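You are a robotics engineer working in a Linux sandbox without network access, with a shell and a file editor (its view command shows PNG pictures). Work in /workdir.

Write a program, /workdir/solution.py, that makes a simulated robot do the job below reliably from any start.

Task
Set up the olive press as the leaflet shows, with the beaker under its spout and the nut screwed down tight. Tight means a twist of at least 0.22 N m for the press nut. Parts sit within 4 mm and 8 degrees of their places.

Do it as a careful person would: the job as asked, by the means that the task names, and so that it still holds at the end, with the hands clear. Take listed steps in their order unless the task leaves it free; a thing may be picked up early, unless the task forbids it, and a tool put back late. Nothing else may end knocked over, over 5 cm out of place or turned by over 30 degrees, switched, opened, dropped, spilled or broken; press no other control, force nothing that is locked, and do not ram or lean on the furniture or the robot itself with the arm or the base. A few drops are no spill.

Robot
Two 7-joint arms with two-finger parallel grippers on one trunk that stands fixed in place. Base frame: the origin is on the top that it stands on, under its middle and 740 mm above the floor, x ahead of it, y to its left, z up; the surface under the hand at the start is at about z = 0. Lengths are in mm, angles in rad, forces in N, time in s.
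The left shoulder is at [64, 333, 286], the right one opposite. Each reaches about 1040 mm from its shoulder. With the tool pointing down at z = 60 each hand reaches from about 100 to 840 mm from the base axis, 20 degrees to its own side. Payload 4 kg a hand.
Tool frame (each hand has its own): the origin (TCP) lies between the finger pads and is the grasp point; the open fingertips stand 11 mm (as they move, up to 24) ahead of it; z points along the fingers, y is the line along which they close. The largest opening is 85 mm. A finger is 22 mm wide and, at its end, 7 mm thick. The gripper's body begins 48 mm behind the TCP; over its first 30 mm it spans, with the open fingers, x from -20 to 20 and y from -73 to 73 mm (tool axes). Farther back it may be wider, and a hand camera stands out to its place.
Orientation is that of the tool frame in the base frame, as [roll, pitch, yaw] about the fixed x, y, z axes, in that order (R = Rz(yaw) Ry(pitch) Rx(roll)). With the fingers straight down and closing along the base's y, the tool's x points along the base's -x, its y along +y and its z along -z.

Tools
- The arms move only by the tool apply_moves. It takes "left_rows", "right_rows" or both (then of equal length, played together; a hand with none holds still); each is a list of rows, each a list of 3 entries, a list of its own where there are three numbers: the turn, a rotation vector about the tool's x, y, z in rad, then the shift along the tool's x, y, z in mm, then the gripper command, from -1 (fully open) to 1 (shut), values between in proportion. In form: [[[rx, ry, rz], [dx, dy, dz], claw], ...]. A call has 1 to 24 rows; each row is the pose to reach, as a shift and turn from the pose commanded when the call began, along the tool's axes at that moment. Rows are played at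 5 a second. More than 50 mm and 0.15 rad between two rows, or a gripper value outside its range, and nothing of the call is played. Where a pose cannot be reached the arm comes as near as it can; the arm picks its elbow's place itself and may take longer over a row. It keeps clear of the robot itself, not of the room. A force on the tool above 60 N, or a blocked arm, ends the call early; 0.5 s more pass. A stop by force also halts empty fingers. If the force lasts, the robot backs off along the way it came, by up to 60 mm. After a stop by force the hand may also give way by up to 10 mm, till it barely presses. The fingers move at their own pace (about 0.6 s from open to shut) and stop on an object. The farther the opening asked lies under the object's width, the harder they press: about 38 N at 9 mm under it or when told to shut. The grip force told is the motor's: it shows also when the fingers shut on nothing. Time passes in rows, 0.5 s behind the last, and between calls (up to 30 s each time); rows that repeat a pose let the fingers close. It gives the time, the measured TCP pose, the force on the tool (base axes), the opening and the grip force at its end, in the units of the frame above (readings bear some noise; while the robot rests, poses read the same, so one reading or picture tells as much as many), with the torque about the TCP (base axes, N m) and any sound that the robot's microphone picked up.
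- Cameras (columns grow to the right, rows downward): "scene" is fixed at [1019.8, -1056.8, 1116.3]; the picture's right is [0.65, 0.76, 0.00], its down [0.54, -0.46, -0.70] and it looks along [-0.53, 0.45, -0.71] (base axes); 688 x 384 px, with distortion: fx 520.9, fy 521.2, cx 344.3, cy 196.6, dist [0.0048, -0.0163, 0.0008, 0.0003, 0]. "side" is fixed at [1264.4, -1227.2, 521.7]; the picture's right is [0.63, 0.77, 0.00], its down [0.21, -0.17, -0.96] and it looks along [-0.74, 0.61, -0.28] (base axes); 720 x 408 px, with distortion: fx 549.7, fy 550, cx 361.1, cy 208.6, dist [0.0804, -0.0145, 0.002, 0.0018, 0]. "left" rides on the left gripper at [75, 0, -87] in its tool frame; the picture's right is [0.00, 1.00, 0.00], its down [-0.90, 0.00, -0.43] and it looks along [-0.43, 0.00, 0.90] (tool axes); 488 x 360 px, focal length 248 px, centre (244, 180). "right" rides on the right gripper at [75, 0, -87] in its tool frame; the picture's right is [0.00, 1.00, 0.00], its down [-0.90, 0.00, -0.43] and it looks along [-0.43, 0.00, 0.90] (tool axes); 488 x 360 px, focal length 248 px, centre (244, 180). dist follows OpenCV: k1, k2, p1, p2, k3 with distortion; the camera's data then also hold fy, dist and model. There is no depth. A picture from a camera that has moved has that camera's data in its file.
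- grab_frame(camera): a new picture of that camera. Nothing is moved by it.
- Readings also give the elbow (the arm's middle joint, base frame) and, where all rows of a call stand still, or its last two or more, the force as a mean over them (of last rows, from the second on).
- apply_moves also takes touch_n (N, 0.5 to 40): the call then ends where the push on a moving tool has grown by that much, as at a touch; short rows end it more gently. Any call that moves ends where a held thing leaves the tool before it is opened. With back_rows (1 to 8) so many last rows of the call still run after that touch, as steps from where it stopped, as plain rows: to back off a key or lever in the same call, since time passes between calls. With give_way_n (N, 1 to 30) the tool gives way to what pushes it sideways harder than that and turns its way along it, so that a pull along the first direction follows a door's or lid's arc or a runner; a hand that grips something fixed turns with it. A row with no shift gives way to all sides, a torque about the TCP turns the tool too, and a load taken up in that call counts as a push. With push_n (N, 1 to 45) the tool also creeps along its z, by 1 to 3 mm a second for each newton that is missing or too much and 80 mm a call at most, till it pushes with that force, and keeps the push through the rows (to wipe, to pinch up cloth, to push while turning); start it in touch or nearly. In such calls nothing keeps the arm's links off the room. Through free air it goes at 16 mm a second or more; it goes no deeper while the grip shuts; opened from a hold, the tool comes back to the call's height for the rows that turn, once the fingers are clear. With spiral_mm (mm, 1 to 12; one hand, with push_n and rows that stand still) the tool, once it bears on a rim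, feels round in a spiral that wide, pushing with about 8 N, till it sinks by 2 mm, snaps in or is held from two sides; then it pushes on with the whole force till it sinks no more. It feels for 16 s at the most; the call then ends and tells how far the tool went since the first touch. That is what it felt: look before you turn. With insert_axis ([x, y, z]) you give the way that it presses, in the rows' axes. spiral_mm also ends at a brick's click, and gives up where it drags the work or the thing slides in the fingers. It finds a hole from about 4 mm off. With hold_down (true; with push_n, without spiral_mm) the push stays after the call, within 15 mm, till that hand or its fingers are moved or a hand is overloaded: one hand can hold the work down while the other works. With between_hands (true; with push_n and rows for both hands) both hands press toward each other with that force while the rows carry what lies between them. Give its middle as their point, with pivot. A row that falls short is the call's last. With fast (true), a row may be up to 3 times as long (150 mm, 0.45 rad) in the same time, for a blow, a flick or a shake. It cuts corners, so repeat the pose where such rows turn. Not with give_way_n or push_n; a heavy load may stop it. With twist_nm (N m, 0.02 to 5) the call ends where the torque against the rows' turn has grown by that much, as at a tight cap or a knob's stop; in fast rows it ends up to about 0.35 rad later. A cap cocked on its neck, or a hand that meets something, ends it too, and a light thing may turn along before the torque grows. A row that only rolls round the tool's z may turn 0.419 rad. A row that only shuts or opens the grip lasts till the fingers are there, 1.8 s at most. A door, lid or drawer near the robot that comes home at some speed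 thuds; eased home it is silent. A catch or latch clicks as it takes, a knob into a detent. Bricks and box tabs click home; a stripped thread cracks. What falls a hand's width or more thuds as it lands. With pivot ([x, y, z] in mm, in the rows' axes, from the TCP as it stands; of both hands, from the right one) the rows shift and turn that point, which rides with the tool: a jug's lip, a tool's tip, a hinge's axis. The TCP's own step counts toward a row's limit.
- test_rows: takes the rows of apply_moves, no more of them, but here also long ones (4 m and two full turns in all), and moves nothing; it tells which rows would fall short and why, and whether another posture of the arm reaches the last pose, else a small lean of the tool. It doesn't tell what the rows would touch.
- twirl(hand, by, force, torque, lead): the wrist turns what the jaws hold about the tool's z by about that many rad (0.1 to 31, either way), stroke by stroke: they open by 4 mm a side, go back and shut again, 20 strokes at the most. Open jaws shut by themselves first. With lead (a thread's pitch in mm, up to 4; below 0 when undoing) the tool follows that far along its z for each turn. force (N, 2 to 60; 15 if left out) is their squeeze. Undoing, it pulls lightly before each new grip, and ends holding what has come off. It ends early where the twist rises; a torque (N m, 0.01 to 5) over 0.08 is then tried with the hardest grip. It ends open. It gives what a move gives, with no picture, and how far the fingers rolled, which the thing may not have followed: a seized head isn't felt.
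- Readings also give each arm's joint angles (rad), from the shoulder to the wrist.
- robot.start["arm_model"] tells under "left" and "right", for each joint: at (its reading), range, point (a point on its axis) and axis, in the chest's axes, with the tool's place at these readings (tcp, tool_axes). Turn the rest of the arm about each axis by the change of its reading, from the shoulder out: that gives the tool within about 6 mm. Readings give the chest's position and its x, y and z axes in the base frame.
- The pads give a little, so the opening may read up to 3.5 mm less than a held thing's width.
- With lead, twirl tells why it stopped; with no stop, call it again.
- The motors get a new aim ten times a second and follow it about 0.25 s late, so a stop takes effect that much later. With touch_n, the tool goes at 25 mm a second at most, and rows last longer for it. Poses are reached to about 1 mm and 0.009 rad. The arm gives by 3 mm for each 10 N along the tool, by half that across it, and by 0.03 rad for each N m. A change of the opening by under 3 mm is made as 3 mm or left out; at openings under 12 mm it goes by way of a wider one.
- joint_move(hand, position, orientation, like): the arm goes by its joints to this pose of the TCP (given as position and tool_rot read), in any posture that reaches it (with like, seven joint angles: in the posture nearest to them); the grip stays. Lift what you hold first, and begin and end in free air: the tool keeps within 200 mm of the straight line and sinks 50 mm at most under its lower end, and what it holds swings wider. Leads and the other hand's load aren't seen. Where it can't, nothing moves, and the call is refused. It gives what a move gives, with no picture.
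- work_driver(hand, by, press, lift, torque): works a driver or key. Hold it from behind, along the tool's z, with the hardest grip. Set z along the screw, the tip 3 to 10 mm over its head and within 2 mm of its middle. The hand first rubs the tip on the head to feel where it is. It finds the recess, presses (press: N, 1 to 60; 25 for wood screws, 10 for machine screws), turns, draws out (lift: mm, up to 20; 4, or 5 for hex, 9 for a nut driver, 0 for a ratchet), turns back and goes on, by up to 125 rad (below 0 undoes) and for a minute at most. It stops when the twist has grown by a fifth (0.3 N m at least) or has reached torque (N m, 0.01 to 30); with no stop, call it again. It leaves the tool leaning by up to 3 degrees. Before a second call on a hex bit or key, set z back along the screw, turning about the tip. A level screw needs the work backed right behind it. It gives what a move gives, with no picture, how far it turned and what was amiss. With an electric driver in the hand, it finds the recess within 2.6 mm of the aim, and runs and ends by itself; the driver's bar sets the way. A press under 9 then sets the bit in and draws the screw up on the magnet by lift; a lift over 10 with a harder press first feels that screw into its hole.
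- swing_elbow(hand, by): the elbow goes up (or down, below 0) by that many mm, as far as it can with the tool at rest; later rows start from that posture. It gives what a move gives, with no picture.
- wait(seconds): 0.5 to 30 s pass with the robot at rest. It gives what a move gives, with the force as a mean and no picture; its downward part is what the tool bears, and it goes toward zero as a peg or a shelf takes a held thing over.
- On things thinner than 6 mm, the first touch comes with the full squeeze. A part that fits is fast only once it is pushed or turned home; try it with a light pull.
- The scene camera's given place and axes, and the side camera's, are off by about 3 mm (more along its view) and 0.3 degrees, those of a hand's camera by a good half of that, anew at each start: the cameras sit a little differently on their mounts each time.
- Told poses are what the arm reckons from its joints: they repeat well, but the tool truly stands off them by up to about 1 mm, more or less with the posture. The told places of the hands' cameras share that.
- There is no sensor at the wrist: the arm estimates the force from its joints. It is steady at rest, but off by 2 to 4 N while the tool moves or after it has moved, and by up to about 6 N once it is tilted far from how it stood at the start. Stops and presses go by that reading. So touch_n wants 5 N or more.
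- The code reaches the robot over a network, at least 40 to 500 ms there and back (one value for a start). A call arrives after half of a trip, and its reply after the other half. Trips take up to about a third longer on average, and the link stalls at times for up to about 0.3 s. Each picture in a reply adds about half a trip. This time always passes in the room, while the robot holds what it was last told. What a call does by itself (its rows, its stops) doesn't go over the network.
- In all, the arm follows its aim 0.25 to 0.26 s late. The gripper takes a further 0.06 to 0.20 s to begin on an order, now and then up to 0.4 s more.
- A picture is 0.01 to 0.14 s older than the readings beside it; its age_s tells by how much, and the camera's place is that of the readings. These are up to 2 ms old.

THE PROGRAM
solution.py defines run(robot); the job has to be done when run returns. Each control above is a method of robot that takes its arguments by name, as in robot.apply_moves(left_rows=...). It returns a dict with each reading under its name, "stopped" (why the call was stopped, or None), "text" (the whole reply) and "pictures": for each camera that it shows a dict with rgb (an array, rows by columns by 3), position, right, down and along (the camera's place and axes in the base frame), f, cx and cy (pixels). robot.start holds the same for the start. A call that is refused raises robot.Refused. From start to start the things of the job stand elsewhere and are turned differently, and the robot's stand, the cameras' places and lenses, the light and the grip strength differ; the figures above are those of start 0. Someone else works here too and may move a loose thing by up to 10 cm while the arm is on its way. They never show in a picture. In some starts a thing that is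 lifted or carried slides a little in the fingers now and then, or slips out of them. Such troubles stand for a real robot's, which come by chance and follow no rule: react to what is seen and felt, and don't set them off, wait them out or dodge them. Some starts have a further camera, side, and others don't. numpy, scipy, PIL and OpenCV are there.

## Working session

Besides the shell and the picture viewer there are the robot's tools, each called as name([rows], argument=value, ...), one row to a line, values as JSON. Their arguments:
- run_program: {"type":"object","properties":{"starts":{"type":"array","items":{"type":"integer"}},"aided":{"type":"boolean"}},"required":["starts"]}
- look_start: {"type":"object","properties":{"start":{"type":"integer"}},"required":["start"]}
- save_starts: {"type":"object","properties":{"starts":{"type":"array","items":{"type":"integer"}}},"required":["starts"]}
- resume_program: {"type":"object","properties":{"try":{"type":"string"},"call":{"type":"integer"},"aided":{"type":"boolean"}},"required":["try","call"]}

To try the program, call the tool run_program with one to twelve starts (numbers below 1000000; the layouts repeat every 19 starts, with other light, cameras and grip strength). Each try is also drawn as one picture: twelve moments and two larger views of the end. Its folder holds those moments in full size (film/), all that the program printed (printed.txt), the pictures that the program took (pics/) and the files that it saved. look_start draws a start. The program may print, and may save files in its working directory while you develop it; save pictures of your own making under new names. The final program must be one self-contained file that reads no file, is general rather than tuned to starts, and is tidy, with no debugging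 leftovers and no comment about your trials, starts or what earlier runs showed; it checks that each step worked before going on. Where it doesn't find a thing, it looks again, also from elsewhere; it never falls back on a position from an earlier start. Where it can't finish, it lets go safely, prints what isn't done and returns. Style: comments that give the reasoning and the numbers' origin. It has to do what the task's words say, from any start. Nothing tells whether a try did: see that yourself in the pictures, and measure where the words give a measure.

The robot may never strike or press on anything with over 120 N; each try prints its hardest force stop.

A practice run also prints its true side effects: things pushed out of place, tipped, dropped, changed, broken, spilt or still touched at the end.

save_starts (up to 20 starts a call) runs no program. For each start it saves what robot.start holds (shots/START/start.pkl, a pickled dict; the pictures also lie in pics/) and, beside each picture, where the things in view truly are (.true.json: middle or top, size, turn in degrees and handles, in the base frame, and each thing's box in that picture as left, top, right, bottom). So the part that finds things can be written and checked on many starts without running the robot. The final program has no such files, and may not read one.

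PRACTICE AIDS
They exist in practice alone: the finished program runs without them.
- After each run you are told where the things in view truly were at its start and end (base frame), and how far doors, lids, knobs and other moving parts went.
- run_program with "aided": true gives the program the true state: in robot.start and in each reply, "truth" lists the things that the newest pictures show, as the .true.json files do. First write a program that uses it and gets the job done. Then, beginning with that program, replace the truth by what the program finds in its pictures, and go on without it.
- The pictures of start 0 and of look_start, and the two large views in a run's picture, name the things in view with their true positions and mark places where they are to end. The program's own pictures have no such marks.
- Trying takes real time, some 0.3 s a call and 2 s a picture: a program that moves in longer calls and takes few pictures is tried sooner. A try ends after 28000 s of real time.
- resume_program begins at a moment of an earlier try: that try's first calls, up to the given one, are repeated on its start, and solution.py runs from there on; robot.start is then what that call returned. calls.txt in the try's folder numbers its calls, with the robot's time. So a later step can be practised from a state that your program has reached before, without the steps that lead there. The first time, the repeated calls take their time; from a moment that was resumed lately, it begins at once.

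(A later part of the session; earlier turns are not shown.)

```bash
cd /workdir; cat src/d_scene.py
```

```text
# ------------------------------------------------------------------------------------------ scene

# In the order in which they are sought: a large thing, once known, explains away what looks like
# a small one on it.
STOCK = {PRESS: 1, LEAFLET: 1, BASKET: 2, MAT: 2, REST: 1, STAPLE: 2, PLATE: 2, DISC: 1, BLOCK: 4, NUT: 1, BEAKER: 1}
# The arms' columns, and the trunk's pole with its clamp.
STAND = Mesh([tube(0, 48, 0, 330, 16, shift(62, y)) for y in (-331, 331)]
             + [tube(0, 62, 0, 130, 16), tube(0, 40, 130, 330, 16)])
SURE = 0.6          # of a part's edges so many are met where it truly lies, mostly about 0.9
PROVEN = 0.72       # where a part may just as well not be, clutter meets up to 0.7 of them


@dataclass(eq=False)
class Thing:
    kind: Kind
    pose: np.ndarray
    loose: bool = True      # it lies about on the table, where someone may move it

    @property
    def middle(self):
        return moved(self.pose, self.kind.mesh.middle)

    @property
    def astray(self):
        """Whether it has fallen over or onto something. Only staples stand on their rest."""
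        raised = self.kind.mesh.foot(self.pose) > 5 and self.kind is not STAPLE
        return self.loose and (tilt(self.pose) > 5 or raised)

    def sliding(self, mm, degrees):
        """The spread if it has kept its height and its tilt."""
        return mm, mm, 0.3, 0.1, 0.1, degrees if self.kind.period or tilt(self.pose) > 5 else 0.01


class Scene:
    """What is known to be where."""

    def __init__(self):
        self.things = []
        self.dropped = set()    # the kinds of which one may lie any way up

    def all(self, kind):
        return [thing for thing in self.things if thing.kind is kind]

    def lose(self, thing):
        self.things = [other for other in self.things if other is not thing]
        self.dropped.add(thing.kind)

    def lacks(self, kind):
        return len(self.all(kind)) < STOCK[kind]

    def others(self, thing=None):
        return [(STAND, np.eye(4))] + [(other.kind.mesh, other.pose) for other in self.things if other is not thing]

    def cloud(self, thing=None):
        """Points on everything but thing."""
        return np.vstack([moved(pose, mesh.skin) for mesh, pose in self.others(thing)])

    def shown(self, thing, points, picture):
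        """Which of these points of thing are in the picture and behind nothing else."""
        eye = inv(picture.eye)
        screens = np.vstack([picture.hand] + [mesh.front(eye @ pose) for mesh, pose in self.others(thing)])
        return picture.shows(moved(eye @ thing.pose, points), screens)

    def showing(self, thing, pictures, least):
        """The pictures that should show at least that part of thing, and a loose one not at a flat angle."""
        rays = [picture.eye[:3, 3] - thing.pose[:3, 3] for picture in pictures]
        return [picture for picture, ray in zip(pictures, rays) if (ray[2] > 0.65 * norm(ray) or not thing.loose)
                and self.shown(thing, thing.kind.mesh.plan[0], picture).mean() >= least]

    def sight(self, thing, pictures, spread, least=0.6, fitter=match):
        """Fits thing. Returns its pose and the share of its edges met, which is None if no picture shows it."""
        pictures = self.showing(thing, pictures, least)
        if not pictures:
            return thing.pose, None
        starts = [thing.pose] + [thing.pose @ turn('z', angle) for angle in thing.kind.doubles if thing.loose]
        pivot = shift(*thing.pose[:3, 3])
        return max((fitter(thing.kind.mesh, start, pictures, spread, self.others(thing), pivot) for start in starts),
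                   key=lambda result: result[1])

    def coloured(self, thing, pictures):
        """Whether it has its colour wherever that shows."""
        spots = thing.kind.mesh.skin[-40:] if thing.astray else np.array(thing.kind.spots, float)
        hues = np.concatenate([picture.likeness(thing.kind.colour)[picture.pixels(moved(thing.pose, spots), np.zeros((1, 3)))]
                               [self.shown(thing, spots + [0, 0, 0.5], picture), 0] for picture in pictures])
        return len(hues) == 0 or hues.mean() > 0.6

    def covered(self, thing):
        """Whether something else is known to stand in its place."""
        foot = moved(thing.pose, np.array(thing.kind.spots) * [1, 1, 0] + [0, 0, 4])
        return hidden(moved(FROM_ABOVE, foot), np.vstack([mesh.front(FROM_ABOVE @ pose) for mesh, pose in self.others(thing)])).any()

    def guesses(self, kind, pictures):
        """Things of that kind as they may stand, each with the pictures in which to check that."""
        if kind is STAPLE:      # too small to be found alone, but they stand in the sockets of their rest
            return [(Thing(kind, rest.pose @ shift(0, y, 40 - STAPLE_DEPTH)), pictures) for rest in self.all(REST) for y in (-28, 28)]
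        return [(Thing(kind, pose, loose=kind not in (PRESS, LEAFLET)), [picture])
                for picture in pictures for pose in picture.guesses(kind, STOCK[kind] + 2)]

    def discover(self, kind, pictures):
        """Adds the things of that kind that stand upright on the table."""
        least, found = 0.35 if kind is LEAFLET else 0.6, []
        for thing, first in self.guesses(kind, pictures):
            if self.covered(thing) or any(share > 0.8 and apart(thing.pose, other.pose)[0] < 4 for share, other in found):
                continue
            thing.pose, share = self.sight(thing, first, thing.sliding(2, 3), least)
            if share and share > 0.45 and self.coloured(thing, first):
                thing.pose, share = self.sight(thing, pictures, thing.sliding(1, 1), least)
                found.append((share or 0, thing))
        for share, thing in sorted(found, key=lambda entry: -entry[0]):
            # A dropped part may lean a little on something, and one picture would not tell.
            sure = share > 0.8 and len(self.showing(thing, pictures, least)) > 1 if kind in self.dropped else share > SURE
            if sure and self.lacks(kind) and not self.covered(thing) and self.coloured(thing, pictures):
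                self.things.append(thing)

    def review(self, pictures):
        """Follows the loose things, forgets those that are gone and seeks all that are lacking."""
        for thing in [thing for thing in self.things if thing.loose]:
            pose, share = self.sight(thing, pictures, thing.sliding(1.5, 2))
            if share is not None:
                thing.pose = pose
                if share < SURE - 0.1:
                    self.things.remove(thing)
        for kind in STOCK:
            if self.lacks(kind):
                self.discover(kind, pictures)

    # ------------------------------------------------- parts that lie any way up, and on anything

    def unexplained(self, kind, picture):
        """Which pixels hold a clear edge that no known thing accounts for. The leaflet could account for any."""
        eye = inv(picture.eye)
        faces = [thing.kind.mesh.front(eye @ thing.pose) for thing in self.all(LEAFLET) + self.all(kind)]
        known = picture.mask(np.vstack([picture.hand, STAND.front(eye), *faces]))
        for thing in self.things:
            columns, rows = picture.project(picture.outline(thing.kind.mesh, eye @ thing.pose, [])[0]).round().astype(int).T
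            known[rows, columns] = 1
        return (picture.edges[0] > 0.45) & (cv2.dilate(known, np.ones((5, 5))) == 0)

    def suspects(self, kind, pictures):
        """The likeliest places of such a part: the best matches where unexplained edges of its colour crowd."""
        radius = kind.mesh.radius
        views = [(picture, self.unexplained(kind, picture)) for picture in pictures]
        grid = np.mgrid[TABLE[0]:TABLE[1]:7, TABLE[2]:TABLE[3]:7, 6:SPINDLE_TOP:7].reshape(3, -1).T
        borne = KDTree(self.cloud()[::8]).query(grid, distance_upper_bound=radius / 2)[0] < radius
        grid = grid[borne | (grid[:, 2] < 0.75 * radius)]
        crowds, seen = [], []
        for picture, wanted in views:
            edges = wanted * picture.edges[0] * cv2.dilate(picture.likeness(kind.colour), np.ones((5, 5)))
            crowd = cv2.GaussianBlur(edges, (0, 0), radius * picture.focus / picture.eye[2, 3] / 3)
            pixels = picture.pixels(grid, np.zeros((1, 3)))
            seen.append(np.pad(1 - picture.mask(picture.hand)[1:-1, 1:-1], 1)[pixels][:, 0])
            crowds.append(np.sqrt(crowd)[pixels][:, 0] * seen[-1])
        scores, found = np.sum(crowds, axis=0) / (np.sum(seen, axis=0) + 0.5), []
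        for _ in range(8 if kind.colour == 'grey' else 3):      # every glint is grey
            best = np.argmax(scores)
            showing = [view for view, shown in zip(views, seen) if shown[best]]
            found += tumble(kind.mesh, grid[best], showing)[:1] if showing else []
            scores[norm((grid - grid[best])[:, :2], axis=1) < 1.3 * radius] = 0
        things = [Thing(kind, pose) for _, pose in sorted(found, key=lambda entry: -entry[0])]
        spots = [thing.middle for thing in things if self.coloured(thing, pictures)]
        return [spot for i, spot in enumerate(spots) if all(norm(spot - better) > radius for better in spots[:i])]

    def identify(self, kind, spot, pictures):
        """Adds the part if close pictures show it near spot, and tells whether they do."""
        mesh, found = kind.mesh, []
        views = [(picture, self.unexplained(kind, picture)) for picture in pictures]
        for (score, pose), flip in itertools.product(tumble(mesh, spot, views), (0, 180)):  # most look alike upside down
            centred = [shift(*mesh.middle) @ turn('x', flip + roll) @ shift(*-mesh.middle) for roll in kind.rolls]
            thing = Thing(kind, min((pose @ roll for roll in centred), key=tilt))
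            showing = self.showing(thing, pictures, 0.4)
            if len(showing) > 1:
                thing.pose, share = track(mesh, thing.pose, showing, [(1, 1, 1, 2, 2, 2), (2, 2, 3, 5, 5, 5)],
                                          self.others(), shift(*thing.middle))
                if share > PROVEN and mesh.foot(thing.pose) > -5 and self.coloured(thing, showing):
                    found.append((share * np.sqrt(score), thing))
        if found:
            _, thing = max(found, key=lambda entry: entry[0])
            thing.pose = shift(z=max(0, -mesh.foot(thing.pose))) @ thing.pose
            self.things.append(thing)
        return bool(found)
```

```bash
cd /workdir; cat src/e_grasp.py
```

```text
# ----------------------------------------------------------------------------------------- grasps

@dataclass(eq=False)
class Grasp:
    tool: np.ndarray    # in the part's frame
    width: float
    slack: float        # how far each finger stands off the part on the way in
    cost: float

    @property
    def opening(self):
        return self.width + 2 * self.slack

    @property
    def release(self):
        return max(self.width + 4, 14)      # the gripper does not go straight to less than 12 mm


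def pinch(place, heading, lean, width, slack=7.0, cost=0.0):
    """A grasp with the ends of the pads over place, and their lowest corner at its height."""
    rise = 11 * (np.cos(np.radians(lean)) + abs(np.sin(np.radians(lean))))
    tool = place @ shift(z=rise) @ pointing_down(heading, lean) @ shift(z=11 - tip_ahead(width))
    return Grasp(tool, width, slack, cost + abs(lean) / 60)


# A hand that stands upright beside the spindle meets it with its links, so most grasps lean.
GRASPS = {
    BEAKER: [pinch(shift(z=24), 0, lean, 56) for lean in (0, 20)],
    # The inner pad bears on its edges in the mat's hole, 15 mm from the middle, and any more lean would
    # wedge the mat out. The hand clears the spindle best if that stands 33 degrees off the pads' line.
    MAT: [pinch(turn('z', 33 * side) @ shift(36.2, 0, 4.5), 90 * side * camera, 30 * camera, 41.6, slack=6)
          for side in (-1, 1) for camera in (-1, 1)],
    # The inner finger has to stay above the mats, which end 34 mm under the rim.
    BASKET: [pinch(turn('z', STAVE * stave) @ shift(67.7, 0, 55), heading, lean, 7.5, cost=0.6 * abs(stave))
             for stave in range(-2, 3) for heading in (-90, 90) for lean in (20, 32, 45)],
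    # The higher the camera, the less it sees of the staple's legs.
    STAPLE: [pinch(shift(0, y, 32), 90, lean, 34, slack=6, cost=lean / 20) for y in (-3, 0, 3) for lean in (-15, 0, 15, 30)],
    PLATE: [pinch(shift(x, 0, 15), heading, lean, 7.2) for x in (37, 41) for heading in (0, 180) for lean in (-11, 0, 11)],
    # Off the block's middle, the inner finger finds room between the spindle and a plate's fin.
    BLOCK: [pinch(shift(x, 0, 12), 0, lean, 24, slack=6) for x in (-15.5, 15.5) for lean in (-25, 25, 38)],
    DISC: [pinch(shift(z=8), 0, 0, 32)],
    NUT: [pinch(shift(z=4), 0, 0, 34)],
}


# Where a part that has fallen over can be held: a frame with its y across the pads, and the width.
ACROSS, UPWARD = turn('z', 90), turn('x', 90)
PINCHES = {
    BEAKER: [(shift(z=24), 55)],
    MAT: [(shift(39, 0, 11.5) @ ACROSS, 36), (shift(44, 0, 11.5) @ UPWARD, 23)],
    # An end stave with its lug, the stave next to that by the rim, or from rim to foot.
    BASKET: [(turn('z', side * STAVE * stave + 90) @ shift(3 * side, -radius, z), width) for side in (-1, 1)
             for stave, radius, z, width in ((4, 77.2, 56, 26.4), (3, 67.7, 68, 7.5))] + [(shift(62, 0, 40) @ UPWARD, 80)],
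    # Lying, its head is only 8 mm high, so just the corners of the pads get at it.
    STAPLE: [(shift(0, y, z) @ ACROSS, 34) for y, z in ((12.5, 38), (6, 38), (0, 33))] + [(shift(8, 0, 38), 8)],
    PLATE: [(shift(31.4, 0, 6) @ ACROSS, 59)] + [(shift(20, y, 6) @ UPWARD, 12) for y in (-42, 42)],
    BLOCK: [(shift(x, 0, 12) @ frame, 24) for x in (0, 25) for frame in (shift(), UPWARD)],
    DISC: [(shift(z=2), 76), (shift(28, 0, 3) @ UPWARD, 6)],
    NUT: [(shift(z=6), 34), (shift(z=16), 34), (shift(z=11) @ UPWARD, 22)]}


@cache
def rescues(kind):
    """Each pinch from all sides that the part itself leaves open to the hand."""
    found, aloft = [], shift(z=500)
    for (frame, width), heading, lean in itertools.product(PINCHES[kind], (0, 180), range(0, 360, 15)):
        tool = frame @ pointing_down(heading, lean) @ shift(z=11 - tip_ahead(width))
        found.append(Grasp(tool, width, min(5, (WIDEST - width) / 2), 2))
    return [grasp for grasp in found if room(aloft @ grasp.tool, grasp.opening, moved(aloft, kind.mesh.skin)) > 1]


def alike(pose, period):
    """The poses in which a part with that period looks just as it does at pose."""
    return [pose @ turn('z', angle) for angle in np.arange(0, 360, period or 15)]


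def room(tool, opening, cloud):
    """The least distance from the hand to the points or the table, below 0 where they enter it."""
    boxes = hand_boxes(opening)
    points = moved(inv(tool), cloud)
    points[:, 1] = abs(points[:, 1])
    points = points[(abs(points[:, 0]) < 115) & (points[:, 1] < 90) & (points[:, 2] < 40)]
    beyond = np.maximum(boxes[:, None, ::2] - points, points - boxes[:, None, 1::2])
    distances = norm(np.maximum(beyond, 0), axis=2) + np.minimum(beyond.max(2), 0)
    # The table's height is known far better than the place of anything on it.
    return min(distances.min(initial=20), 3 * moved(tool, merged(hand_solids(boxes))[0])[:, 2].min())


@dataclass(eq=False)
class Plan:
    arm: Arm
    thing: Thing
    grasp: Grasp
    opening: float
    spin: np.ndarray            # which of the thing's like poses the grasp counts from
    goal: np.ndarray
    merit: float
    origin: np.ndarray = None   # where the thing was taken from
    held: np.ndarray = None     # its pose in the tool frame while it is in the fingers

    @property
    def pick(self):
        return self.thing.pose @ self.spin @ self.grasp.tool

    @property
    def place(self):
        return self.goal @ self.grasp.tool

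    def clear(self, tool):
        """From where the hand comes to tool: from above the part, or along its fingers if that has fallen over."""
        usual = self.grasp in GRASPS[self.thing.kind]
        return shift(*32 * self.thing.pose[:3, 2]) @ tool if usual else tool @ shift(z=-45)


def plans(scene, arms, things, goals):
    """The ways to bring one of the things to one of the goals."""
    kind = things[0].kind
    level = kind.mesh.foot(goals[0])
    clearing = SPINDLE_TOP + 25 - level if level > 50 else LOWEST

    def near(thing, pose):
        cloud = scene.cloud(thing)
        return cloud[norm(cloud[:, :2] - pose[:2, 3], axis=1) < 380]

    def best(arm, grasp, poses, rise, merit):
        poses = [pose for pose in poses if pose[2] @ grasp.tool[:, 2] < -0.3]      # the hand comes from above
        eases = [min(arm.ease(shift(z=z) @ pose @ grasp.tool) for z in (0, rise)) for pose in poses]
        rated = [(merit(pose @ grasp.tool), np.interp(ease, [2, 12, 25], [0, 2.5, 3]), pose)
                 for pose, ease in zip(poses, eases) if ease > 2]
        # The hand's boxes are a little larger than the hand, and a loose neighbour gives way.
        return sorted([(a + b, pose) for a, b, pose in rated if a > -3], key=lambda entry: -entry[0])[:2]

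    for thing in things:
        here, there, starts = near(thing, thing.pose), near(thing, goals[0]), alike(thing.pose, kind.period)
        # A makeshift grasp only serves to stand a part up. A staple cannot stand, so it goes straight in.
        makeshift = tilt(thing.pose) > 10 and (level < 5 or kind is STAPLE)
        for arm, grasp in itertools.product(arms, GRASPS[kind] + (rescues(kind) if makeshift else [])):
            opening = grasp.opening if kind.mesh.foot(thing.pose) < 50 else grasp.release  # the press leaves no more room
            picks = best(arm, grasp, starts, LOWEST, lambda tool: np.interp(room(tool, opening, here), [-30, 3, 12], [-30, 3, 6]))
            places = picks and best(arm, grasp, goals, clearing, lambda tool: min(room(tool, grasp.release, there), 5))
            for (a, start), (b, goal) in itertools.product(picks, places):
                yield Plan(arm, thing, grasp, opening, inv(thing.pose) @ start, goal, a + b - grasp.cost)
```

```bash
cd /workdir; cat src/f_job.py
```

```text
# -------------------------------------------------------------------------------------------- job

# Seen from 400 mm, these points cover the table: each with the arm that looks at it.
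SURVEY = [('left', 280, 120), ('left', 380, -80), ('left', 180, -80),
          ('right', 350, -420), ('right', 380, -680), ('right', 180, -680)]
PARKED = {'left': shift(350, 330, 400) @ pointing_down(0), 'right': shift(350, -740, 400) @ pointing_down(-55)}
HAND_POINTS = Mesh(hand_solids(hand_boxes(WIDEST)[[0, 2, 4, 6, 8, 9, 10]])).skin[::25]
MAT_ASIDE = 11.0    # so far off the middle a mat leaves room for a finger beside the spindle
NUT_SEAT = TRAY_FLOOR + 124     # the top of the thrust disc
CRANK = 36.0        # at this radius the shut fingers fit between the nut's hub and the balls of its bar
TIGHT = 0.55        # N m: still over 0.22 if the force reads 4 N high and bears on the fingers' inner edge

# The leaflet's steps in their order: the parts, and their places over the middle of the tray's floor.
# The heights add up from the parts: mats 23, plates 12, blocks 24.
STEPS = [
    ('beaker', BEAKER, [shift(BEAKER_RING, 0, BOARD_TOP - TRAY_FLOOR)]),
    ('lower mat', MAT, [shift()]),
    ('upper mat', MAT, [shift(z=23)]),
    ('basket', BASKET, [turn('z', 180), shift()]),
    ('staples', STAPLE, [shift(0, y, LUG[2] - STAPLE_DEPTH) for y in (LUG[1], -LUG[1])]),
    ('half plates', PLATE, [shift(z=46) @ turn('z', angle) for angle in (180, 0)]),
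    ('lower blocks', BLOCK, [shift(0, y, 58) for y in (31, -31)]),
    ('upper blocks', BLOCK, [turn('z', 90) @ shift(0, y, 82) for y in (31, -31)]),
    ('thrust disc', DISC, [shift(z=106)]),
    ('nut', NUT, [shift(z=SPINDLE_TOP - 6.5 - TRAY_FLOOR)])]     # the spindle's tip has no thread


@dataclass(eq=False)
class Place:
    step: int
    kind: Kind
    pose: np.ndarray
    thing: Thing = None     # what has been put there
    tries: int = 0

    @property
    def period(self):
        return 0 if self.kind is NUT else self.kind.period

    @property
    def misfit(self):
        """By how much the worst point of the thing lies off."""
        relative = inv(self.pose) @ self.thing.pose
        yaw = bearing(relative[:, 0])
        spin = round(yaw / self.period) * self.period if self.period else yaw
        points = self.kind.mesh.points
        # Heights are measured less well, and what a part lies on sees to them. With a staple it is the
        # other way round: the lugs see to its place, and its head may lean as far as they let it.
        weights = {STAPLE: (0.6, 0.6, 0.9), BEAKER: (1, 1, 0.4)}.get(self.kind, (1, 1, 0.8))
        return norm((moved(relative @ turn('z', -spin), points) - points) * weights, axis=1).max()

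    @property
    def filled(self):
        """4 mm are allowed, and a measurement from three sides errs by well under 1 mm."""
        return self.thing is not None and self.misfit < (3.5 if self.tries > 2 else 3)

    def receive(self, thing):
        self.thing, thing.loose = thing, False


class Job:
    def __init__(self, robot):
        self.robot, self.scene = robot, Scene()
        self.arms = {name: Arm(robot, name) for name in ('right', 'left')}
        self.arm = self.arms['right']   # the one at work
        self.plan = None                # the carry under way
        self.misses = Counter()         # how often an arm has failed with a grasp
        self.fumbles = 0                # failed grasps in a row at a part that has fallen
        self.places = []
        self.headings = itertools.cycle((0, 35, -35))   # each new look gets past the fingers another way

    @property
    def press(self):
        return self.scene.all(PRESS)[0].pose

    # ---------------------------------------------------------------------------- getting about

    def route(self, arm, start, end, thing=None, held=None):
        """A part is carried low, so that it has not far to fall if it slips."""
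        if thing is None:
            return arm.route(start, end, HAND_POINTS, self.scene.cloud()[::6], LOWEST)
        body = np.vstack([HAND_POINTS, moved(held, thing.kind.mesh.skin[::12])])
        return arm.route(start, end, body, self.scene.cloud(thing)[::6], 25)

    def park(self, arm):
        if apart(arm.pose, PARKED[arm.name])[0] > 20:
            arm.travel(self.route(arm, arm.pose, PARKED[arm.name]))

    def use(self, arm):
        """Only one arm at a time is over the parts."""
        for other in self.arms.values():
            if other is not arm:
                self.park(other)
        self.arm = arm

    def reaches(self, arm, end, *onward):
        """Sets that arm to work, and tells whether it can get to end and along the legs after that."""
        self.use(arm)
        return arm.can_follow(self.route(arm, arm.pose, end), *onward)

    def withdraw(self):
        self.arm.go(self.route(self.arm, self.arm.pose, self.arm.pose)[:1], pace=15)
        self.arm.grip(WIDEST)

    def view(self, name, point, distance, heading=0, lean=0):
        """A list with a picture of point, empty if that arm cannot get there. heading counts from its reach."""
        arm, point = self.arms[name], np.array(point, float)
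        reach, cloud = turn('z', bearing(point - arm.shoulder)), self.scene.cloud()
        for outward in 0, 12, 24:   # close to its own base an arm has to look in from the side
            attitude = reach @ turn('y', outward) @ pointing_down(heading, lean)
            poses = (viewing(point, distance + back, attitude) for back in itertools.count(0, 20))
            pose = next(pose for pose in poses if room(pose, WIDEST, cloud) > 15)
            if self.reaches(arm, pose):
                arm.travel(self.route(arm, arm.pose, pose))
                return [arm.picture()]
        return []

    # ---------------------------------------------------------------------------------- looking

    def prepare(self):
        """Finds the press, and learns from it and from the fingers how each camera sits."""
        for arm in self.arms.values():
            arm.grip(WIDEST)
            arm.mount = calibrate([arm.picture()])[0]
        for name, x, y in SURVEY[3:] + SURVEY[:3]:
            self.scene.discover(PRESS, self.view(name, (x, y, 0), 400))
            if not self.scene.lacks(PRESS):
                break
        else:
            raise Setback('the press was not found')
        press, = self.scene.all(PRESS)
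        # Errors of the mount turn with the hand, so views from all round tell them from the press's.
        views = {'right': [(-120, 0), (0, 0), (120, 0)], 'left': [(130, -15), (0, 25), (-130, -15)]}
        for name, arm in self.arms.items():
            tray = moved(press.pose, np.array([20, 0, TRAY_FLOOR]))
            mount, seen, share = calibrate(sum((self.view(name, tray, 330, *view) for view in views[name]), []), press.pose)
            if share < SURE:
                raise Setback(f'the {name} camera did not make out the press')
            if name == 'right':
                press.pose = shift(*seen[:2, 3]) @ turn('z', bearing(seen[:, 0]))
            arm.mount, arm.offset = mount, shift(*(press.pose - seen)[:3, 3])
            arm.pose = arm.offset @ arm.pose
        self.places = [Place(step, kind, press.pose @ shift(z=TRAY_FLOOR) @ pose)
                       for step, (_, kind, poses) in enumerate(STEPS) for pose in poses]
        pictures = []
        for _ in range(3):
            self.scene.things = [press]     # until the leaflet is known, its drawings may pass for parts
            pictures += self.survey()
            self.scene.review(pictures)
            if not any(map(self.scene.lacks, STOCK)):
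                break

    def survey(self):
        """Pictures of the table, and one toward the back for the leaflet and what stands close before it."""
        heading = next(self.headings)
        pictures = sum((self.view(name, (x, y, 0), 400, heading) for name, x, y in SURVEY), [])
        return pictures + self.view('right', (100, -640, 80), 340, 75 + heading / 2, -15)

    def lacking(self):
        return [kind for kind in STOCK if kind is not LEAFLET and self.scene.lacks(kind)]

    def surround(self, point, distance):
        """Pictures of point from three sides, by the other arm too if the one at work does not get there."""
        pictures, headings = [], next(self.headings) + np.array([-100, 0, 100])
        for name in sorted(self.arms, key=lambda name: name != self.arm.name):
            if len(pictures) < 2:
                pictures += sum((self.view(name, point, distance, heading) for heading in headings), [])
        return pictures

    def hunt(self, pictures):
        """Seeks the lacking parts: upright ones in these pictures, others with a close look at what may be one."""
        self.scene.review(pictures)
        for kind in self.lacking():
            for spot in self.scene.suspects(kind, pictures)[:3] if pictures and kind is not REST else []:
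                closer = self.surround(spot, 150 + 1.3 * kind.mesh.radius)
                if closer and self.scene.identify(kind, spot, closer):
                    break

    def search(self, x, y):
        """Looks for what has gone round x, y, and then all over the table."""
        self.hunt(self.surround((x, y, 30), 330))
        if self.lacking():
            self.hunt(self.survey())

    def inspect(self, place, pictures, fresh):
        """Measures the part at place, from two more sides if it seems amiss. Tells whether it is there."""
        thing, expected, spread = place.thing, place.thing.pose, [(1, 1, 0.4, 0.4, 0.4, 1), (5, 5, 2.5, 2.5, 2.5, 5)]
        thing.pose, share = self.scene.sight(thing, pictures, spread, 0.2 if fresh else 0.5, track)
        least = SURE if thing.kind is BASKET else PROVEN    # the basket's hoops hide some of its edges
        if share is None and not fresh or share and share > least and place.misfit < 2.2:
            return True
        thing.pose = expected
        pictures = sum((self.view('right', thing.middle, 300, heading) for heading in (-60, 60)), pictures)
        thing.pose, share = self.scene.sight(thing, pictures, spread, 0.2, track)
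        if not share or share < least:
            print(f'Setback: the {thing.kind.name} is not where it was put.')
            self.scene.lose(thing)
            place.thing = None
        return place.thing is not None

    # ------------------------------------------------------------------------ picking and placing

    def choose(self, things, goals):
        """The best plan that an arm can follow, if there is one."""
        if not goals or self.fumbles > 1 and things[0].astray:
            return None
        options = plans(self.scene, self.arms.values(), things, goals)
        for plan in sorted(options, key=lambda plan: 1.5 * self.misses[plan.arm, plan.grasp] - plan.merit)[:30]:
            carry = self.route(plan.arm, plan.pick, plan.place, plan.thing, inv(plan.pick) @ plan.thing.pose)
            if self.reaches(plan.arm, plan.pick, carry):
                return plan
        return None

    def sidestep(self, thing, pose):
        """The shift that takes a thing at pose out from under the spout, which overhangs the beaker by 13 mm."""
        under = thing.kind is BEAKER and apart(pose, self.press @ shift(BEAKER_RING, 0, BOARD_TOP))[0] < 30
        return shift(*22 * under * self.press[:3, 0])

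    def take(self, plan):
        arm, thing = plan.arm, plan.thing
        arm.travel(self.route(arm, arm.pose, plan.clear(plan.pick))[:-1])
        planned, space = thing.pose, room(plan.pick, plan.opening, self.scene.cloud(thing))
        self.scene.review([arm.picture()])
        if (thing not in self.scene.things or apart(thing.pose, planned)[0] > 6
                or room(plan.pick, plan.opening, self.scene.cloud(thing)) < min(space - 3, 1)):
            raise Setback(f'the {thing.kind.name} or something near it has been moved')
        self.plan, pick = plan, plan.pick
        arm.grip(plan.opening)
        ready = plan.clear(pick)
        arm.go([shift(z=arm.pose[2, 3] - ready[2, 3]) @ ready, ready, pick], pace=5, touch_n=TOUCH)
        arm.grip(0)
        if abs(arm.opening - plan.grasp.width) > 6:
            self.scene.lose(thing)
            raise Setback(f'the fingers did not close on the {thing.kind.name}')
        plan.origin, plan.held, self.fumbles = thing.pose @ plan.spin, inv(plan.grasp.tool), 0
        outside = self.sidestep(thing, plan.origin)
        arm.go([shift(z=3) @ pick, shift(z=3) @ outside @ pick, shift(z=30) @ outside @ pick], pace=6, touch_n=2 * TOUCH)

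    def holding(self):
        return self.plan is not None and self.plan.held is not None and self.arm.opening > 3

    def check_load(self):
        """Measures how the part sits in the fingers. Returns the tool pose that puts it at its goal."""
        arm, plan, thing = self.arm, self.plan, self.plan.thing
        picture = arm.picture()
        if not self.holding():
            raise Setback(f'the {thing.kind.name} is not in the fingers')
        # One picture tells distance poorly, so the fit is left only the ways in which a part can move in
        # the fingers: it may sink, and it may swing between the pads by as much as it hangs beside them.
        pads = shift(*moved(arm.pose, np.array([0, 0, tip_ahead(arm.opening) - 8]))) @ turn('z', bearing(arm.pose[:, 1]))
        thing.pose = arm.pose @ plan.held
        swing = 1 + norm(thing.middle[:2] - pads[:2, 3]) / 6
        thing.pose, share = track(thing.kind.mesh, thing.pose, [picture],
                                  [(0.4, 0.4, 0.5, 0.7, 0.7, 0.7), (0.6, 0.4, 4, swing, 0.8 * swing, 3)],
                                  self.scene.others(thing), pads)
        if share < SURE:
            raise Setback(f'the {thing.kind.name} does not sit in the fingers as it should')
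        plan.held = inv(arm.pose) @ thing.pose
        tool, cloud = plan.goal @ inv(plan.held), self.scene.cloud(thing)
        if room(tool, plan.grasp.release, cloud) < min(0, room(plan.place, plan.grasp.release, cloud) - 2):
            raise Setback(f'the {thing.kind.name} has slid too far for the hand to get in with it')
        return tool

    def set_down(self):
        """Brings the part to its goal, with a look at it first, one high above that and one just before it lands."""
        arm, plan, thing = self.arm, self.plan, self.plan.thing
        self.check_load()
        outside = self.sidestep(thing, plan.goal)
        arm.travel(self.route(arm, arm.pose, outside @ plan.goal @ inv(plan.held), thing, plan.held)[:-1], pace=30)
        # If it catches, it is tried to either side along the pads, where its place is the least sure.
        for aside in 0, 2.5, -2.5:
            aside = shift(*aside * np.cross(arm.pose[:3, 1], [0, 0, 1]))
            tool = aside @ self.check_load()
            if arm.move([shift(z=arm.pose[2, 3] - tool[2, 3]) @ outside @ tool, shift(z=4) @ outside @ tool, shift(z=4) @ tool],
                        pace=4, touch_n=TOUCH):
                tool = aside @ self.check_load()
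                arm.move([shift(z=0.5) @ tool], pace=1, touch_n=TOUCH)      # no push: under it the mats may skid
            if arm.pose[2, 3] < tool[2, 3] + 3.5 or not self.holding():
                return
            arm.go([shift(z=8) @ arm.pose], pace=4)
        raise Setback(f'the {thing.kind.name} catches on something')

    def let_go(self, pose):
        """Leaves the part, which is taken to lie at pose."""
        arm, plan = self.arm, self.plan
        arm.grip(max(plan.grasp.release, arm.opening + 4))
        plan.thing.pose, self.plan = pose, None
        arm.go([plan.clear(arm.pose)], pace=5)
        self.withdraw()

    def put_aside(self, pose):
        """Lowers the part till it touches down at about pose, and leaves it there."""
        arm, plan, thing = self.arm, self.plan, self.plan.thing
        tool = pose @ inv(plan.held)
        if min(room(tool, plan.grasp.release, self.scene.cloud(thing)), arm.ease(tool)) < 0:
            tool = pose @ plan.grasp.tool   # it has slid too far in the fingers to make up for that
        outside = self.sidestep(thing, arm.pose @ plan.held)
        arm.move([outside @ arm.pose], pace=4, touch_n=TOUCH)
        arm.travel(self.route(arm, arm.pose, tool, thing, plan.held)[:-1], pace=30)
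        arm.move([shift(z=-3) @ tool], pace=3, touch_n=TOUCH)
        self.let_go(pose)

    def push(self, thing, gap, strokes):
        """Makes the best of the strokes (start, end, bonus) against thing. Tells whether an arm could."""
        cloud = self.scene.cloud(thing)
        cloud = cloud[norm(cloud[:, :2] - thing.middle[:2], axis=1) < 380]
        options = []
        for start, end, bonus in strokes:
            space = min(room(start, gap, cloud), room(end, gap, cloud), 4)
            for arm in self.arms.values():
                ease = min(arm.ease(start), arm.ease(end), 15)
                options.append((space + ease / 3 + bonus + (arm is self.arm), arm, start, end))
        for _, arm, start, end in sorted(options, key=lambda option: -option[0])[:20]:
            if self.reaches(arm, start, [end]):
                break
        else:
            return False
        arm.travel(self.route(arm, arm.pose, start)[:-1])
        arm.grip(gap)
        arm.go([start], pace=5, touch_n=TOUCH)
        arm.move([end], pace=1.5, touch_n=12)
        arm.go([start, shift(z=30) @ start], pace=6)
        self.withdraw()
        return True

    def centre_mat(self, place):
        """Pushes the mat home with the edges of both fingers, which leave it no way to roll off."""
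        mat, gap = place.thing, 24
        way = (mat.pose - place.pose)[:3, 3]
        aside = shift(*place.pose[:3, 3]) @ turn('z', bearing(way))
        # The arm gives by 1 mm. At this height a leaning finger stays above the rim of the tray.
        rim = aside @ shift(np.sqrt(57 ** 2 - (gap / 2) ** 2) - 1, 0, 16)
        back = shift(*aside[:3, 0] * (norm(way[:2]) + 5))
        ends = [rim @ pointing_down(heading, lean) @ shift(11 if heading == 0 else -11, 0, -tip_ahead(gap))
                for heading, lean in ((0, 0), (0, -15), (180, 15), (180, 30))]
        pushed = self.push(mat, gap, [(back @ end, end, 0) for end in ends])
        mat.pose = place.pose if pushed else mat.pose
        return pushed

    def nudge(self, thing, spot):
        """Pushes a part that no grasp gets at by some 45 mm with the shut fingers, if it may be toward spot."""
        points, strokes = moved(thing.pose, thing.kind.mesh.skin), []
        wanted = bearing(spot[:3, 3] - thing.middle)
        for way, heading, lean in itertools.product(range(-90, 91, 30), (-90, 0, 90, 180), (-30, 0, 30)):
            frame = shift(*thing.middle) @ turn('z', wanted + way)
            start = pinch(frame @ shift(moved(inv(frame), points)[:, 0].min() - 15, 0, -2), heading, lean, 0).tool
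            if room(start, 0, points) > 1:
                strokes.append((start, shift(*50 * frame[:3, 0]) @ start, -abs(way) / 45))
        self.fumbles = 0
        self.push(thing, 0, strokes)

    # ------------------------------------------------------------------------------------ steps

    def goals(self, place):
        """The poses at which a part for that place may be let go."""
        pose = place.pose
        if place.kind is STAPLE:    # its legs have under 2 mm of play in the lugs, so it goes where they are
            lugs = np.vstack([moved(half.pose, np.array([LUG, LUG * np.array([1, -1, 1])])) for half in self.scene.all(BASKET)])
            one, other = lugs[np.argsort(norm(lugs - pose[:3, 3], axis=1))[:2]]
            pose = shift(*(one + other)[:2] / 2, pose[2, 3]) @ turn('z', bearing(one - other))
        goals = alike(pose, place.period)
        if place.kind is MAT:       # it must clear the tray's two ribs, and leave the hand room behind it for the push
            away = pose[:3, 3] - self.arms['right'].shoulder
            return [goal @ shift(MAT_ASIDE) for goal in goals if abs(goal[:, 0] @ pose[:, 1]) < 0.3 and goal[:3, 0] @ away > 0]
        if place.kind is NUT:       # the wrist has to have the first turn of it in hand
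            return [goal for goal in goals if all(arm.posture(goal @ GRASPS[NUT][0].tool)[2] > 0 for arm in self.arms.values())]
        return goals

    def free_spot(self, thing):
        """A bare spot of the table, toward the press, as there either arm can get at it."""
        spots = np.mgrid[240:420:20, -720:240:20].reshape(2, -1).T
        space = cdist(spots, self.scene.cloud(thing)[::6, :2]).min(1)
        halfway = (thing.pose + self.press)[:2, 3] / 2
        wanted = thing.kind.mesh.radius + 50
        return shift(*spots[np.argmax(np.minimum(space, wanted) - norm(spots - halfway, axis=1) / 12)])

    def relocate(self, thing, goals=None):
        """Stands a part up on a bare spot, turned so that it can go on to the goals, or else just moves it."""
        kind, spot = thing.kind, self.free_spot(thing)
        rest = UPWARD if kind is STAPLE else shift()    # a staple is laid flat

        def laid(*attitudes):
            centred = [shift(*-moved(attitude, kind.mesh.middle)) @ attitude for attitude in attitudes]
            return [goal @ shift(z=-kind.mesh.foot(pose)) @ pose for goal in alike(spot, 30) for pose in centred]

        aims = [[pose for pose in laid(rest)
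                 if not goals or any(plans(self.scene, self.arms.values(), [Thing(kind, pose)], goals))]]
        # The hand turns a part by some 120 degrees at most. Let go on its edge, a flat part topples the
        # rest of the way, while a tall one that stands on its head has to be laid on its side first.
        for angle in (15, 30, 90) if kind in (BEAKER, BASKET) else (15, 30, 45, 60, 75):
            aims.append(laid(*(turn('y', angle) @ turn('z', spin) @ rest for spin in (0, 90, 180, 270))))
        plan = next(filter(None, (self.choose([thing], aim) for aim in aims + [laid(thing.pose)])), None)
        if plan:
            self.take(plan)
            self.put_aside(plan.goal)
        else:
            self.nudge(thing, spot)
        self.scene.lose(thing)
        self.search(*(spot[:2, 3] if plan else thing.middle[:2]))

    def fill(self, place):
        """Brings a part to the place, or sets right the one that lies there."""
        strays = sorted((thing for thing in self.scene.things if thing.astray), key=lambda thing: -thing.middle[2])
        fitting = [thing for thing in strays if thing.kind is place.kind and not place.thing]
        middle = moved(place.pose, place.kind.mesh.middle)
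        for thing in strays:
            if thing not in fitting and norm(thing.middle - middle) < thing.kind.mesh.radius + place.kind.mesh.radius:
                return self.relocate(thing)     # it is in the way
        if place.thing and place.kind is MAT and self.centre_mat(place):
            return None
        # One that has fallen goes first, as it may lie on the others.
        things = [place.thing] if place.thing else fitting[:1] or [thing for thing in self.scene.all(place.kind) if thing.loose]
        if not things:
            raise Setback(f'no {place.kind.name} is in sight')
        goals = self.goals(place)
        plan = self.choose(things, goals)
        if not plan:
            return self.relocate(things[0], goals)
        self.take(plan)
        self.set_down()
        place.receive(plan.thing)
        pose = plan.goal
        if place.kind is NUT and self.holding():    # a part of a turn under a light push starts it on the thread
            self.arm.move([self.arm.pose @ turn('z', angle) for angle in (75, 150)], push_n=6)
            pose = shift(*pose[:3, 3]) @ turn('z', bearing((self.arm.pose @ plan.held)[:, 0]))
        self.let_go(pose)

    def free_hand(self, place=None):
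        """Leaves the hand open and above the parts, whatever it was at. Tells whether a part has fallen."""
        plan = self.plan
        fell = plan is not None and plan.held is not None and not self.holding()
        if self.holding():
            self.misses[plan.arm, plan.grasp] += 1
            self.put_aside(plan.origin)
        elif fell:
            self.misses[plan.arm, plan.grasp] += 0.3    # it may have been chance
            self.arm.grip(plan.grasp.release)           # in case it still hangs on a finger
            last = self.arm.pose @ plan.held
            if place and norm((last - place.pose)[:2, 3]) < 20:     # it may well have dropped into its place
                place.receive(plan.thing)
                plan.thing.pose = shift(*last[:2, 3], place.pose[2, 3]) @ turn('z', bearing(last[:, 0]))
            else:
                self.scene.lose(plan.thing)
        elif plan:
            self.misses[plan.arm, plan.grasp] += 1
            if plan.thing.astray:       # perhaps it does not lie as it seemed to
                self.scene.lose(plan.thing)
                self.fumbles += 1
            self.arm.grip(max(plan.opening, self.arm.opening + 4))
            self.arm.move([plan.clear(self.arm.pose)], pace=5)
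        self.plan = None
        self.withdraw()
        return fell

    def take_stock(self, place, amiss):
        """Sees what has come of a try at the place, and looks for whatever has gone astray."""
        fell = amiss and self.free_hand(place)
        for other in self.places:
            if other.thing not in self.scene.things:
                other.thing = None
        pictures = [self.arm.picture()]
        top = max((other.step for other in self.places if other.thing), default=0)
        for other in self.places:
            # A part that falls may knock the beaker or what lies uppermost in the press.
            if other.thing and (other.step == place.step or fell and other.step in (0, top)):
                amiss |= not self.inspect(other, pictures, other is place or fell)
        if amiss:
            self.search(*pictures[0].tool[:2, 3])

    def attempt(self, action, *arguments):
        """Tells whether the action went through."""
        try:
            action(*arguments)
        except (Setback, self.robot.Refused) as setback:
            print(f'Setback: {setback}.')
            return False
        return True

    def assemble(self):
        """Works at the first place that is not seen to be filled, until there is none."""
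        while place := next((place for place in self.places if not place.filled), None):
            if place.tries == 12:
                raise Setback(f'the {place.kind.name} could not be brought to its place')
            place.tries += 1
            amiss = not self.attempt(self.fill, place)
            if not (self.attempt(self.take_stock, place, amiss) or self.attempt(self.take_stock, place, True)):
                raise Setback('the hand cannot get clear')

    def tighten(self, nut):
        """Winds the nut down by its bar with the shut fingers, until it bears a twist of TIGHT."""
        arm, spindle = self.arms['right'], shift(*self.press[:2, 3], NUT_SEAT + 4 + tip_ahead(0))
        attitude = pointing_down(bearing(spindle[:3, 3] - arm.shoulder))

        def at(angle):
            return spindle @ turn('z', angle) @ shift(CRANK) @ turn('z', -angle) @ attitude

        angle = bearing(nut.pose[:, 0]) + 90
        if not self.reaches(arm, at(angle), [at(angle - step) for step in range(30, 720, 30)]):
            raise Setback('the arm cannot go round the spindle')
        arm.travel(self.route(arm, arm.pose, at(angle))[:-1])
        arm.grip(0)
        arm.go([at(angle)], pace=4, touch_n=TOUCH)
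        unloaded, twist = arm.force, 0
        for _ in range(4):
            # The thread's lead is 2 mm, so the 11 mm down to the disc take under six turns.
            if arm.move([at(angle - step) for step in np.arange(7.5, 7 * 360, 7.5)], pace=10, touch_n=12):
                break
            # A stop may be a false alarm. The arm gives 1 mm to 2 N, so a firm nut answers this with 25 N.
            angle = bearing((arm.pose - spindle)[:, 3])
            arm.move([at(angle - 12), at(angle - 24)], pace=2)
            arm.read(self.robot.wait(seconds=1))
            twist = np.cross((arm.pose - spindle)[:3, 3], arm.force - unloaded)[2] / 1000
            angle = bearing((arm.pose - spindle)[:, 3])
            if twist > TIGHT:
                break
        arm.move([at(angle + 20), at(angle + 40)], pace=6)
        self.withdraw()
        # The fingers' edge met the bar some 25 degrees ahead of their middle.
        nut.pose = shift(*spindle[:2, 3], NUT_SEAT) @ turn('z', angle - 25)
        pictures = self.surround(nut.middle, 200)
        nut.pose, share = self.scene.sight(nut, pictures, [(0.5, 0.5, 0.5, 0.5, 0.5, 4), (0.5, 0.5, 5, 1, 1, 12)], 0.2, track)
        if twist < TIGHT or not share or share < SURE or nut.pose[2, 3] > NUT_SEAT + 3:
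            raise Setback('the nut did not come down tight on the disc')

    def finish(self):
        self.free_hand()
        for arm in self.arms.values():
            self.park(arm)


def run(robot):
    job = Job(robot)
    try:
        job.prepare()
        job.assemble()
        job.inspect(job.places[0], [], True)    # the beaker has stood beside all that work
        job.assemble()
        job.tighten(*job.scene.all(NUT))
        print('The press is set up and its nut is tight.')
    except (Setback, robot.Refused) as setback:
        undone = [name for step, (name, _, poses) in enumerate(STEPS)
                  if sum(place.step == step and place.filled for place in job.places) < len(poses)]
        print(f'Stopped: {setback}. Not done: {", ".join(undone + ["tightening"])}.')
    try:
        job.finish()
    except (Setback, robot.Refused) as setback:
        print(f'The arms are not parked: {setback}.')
```

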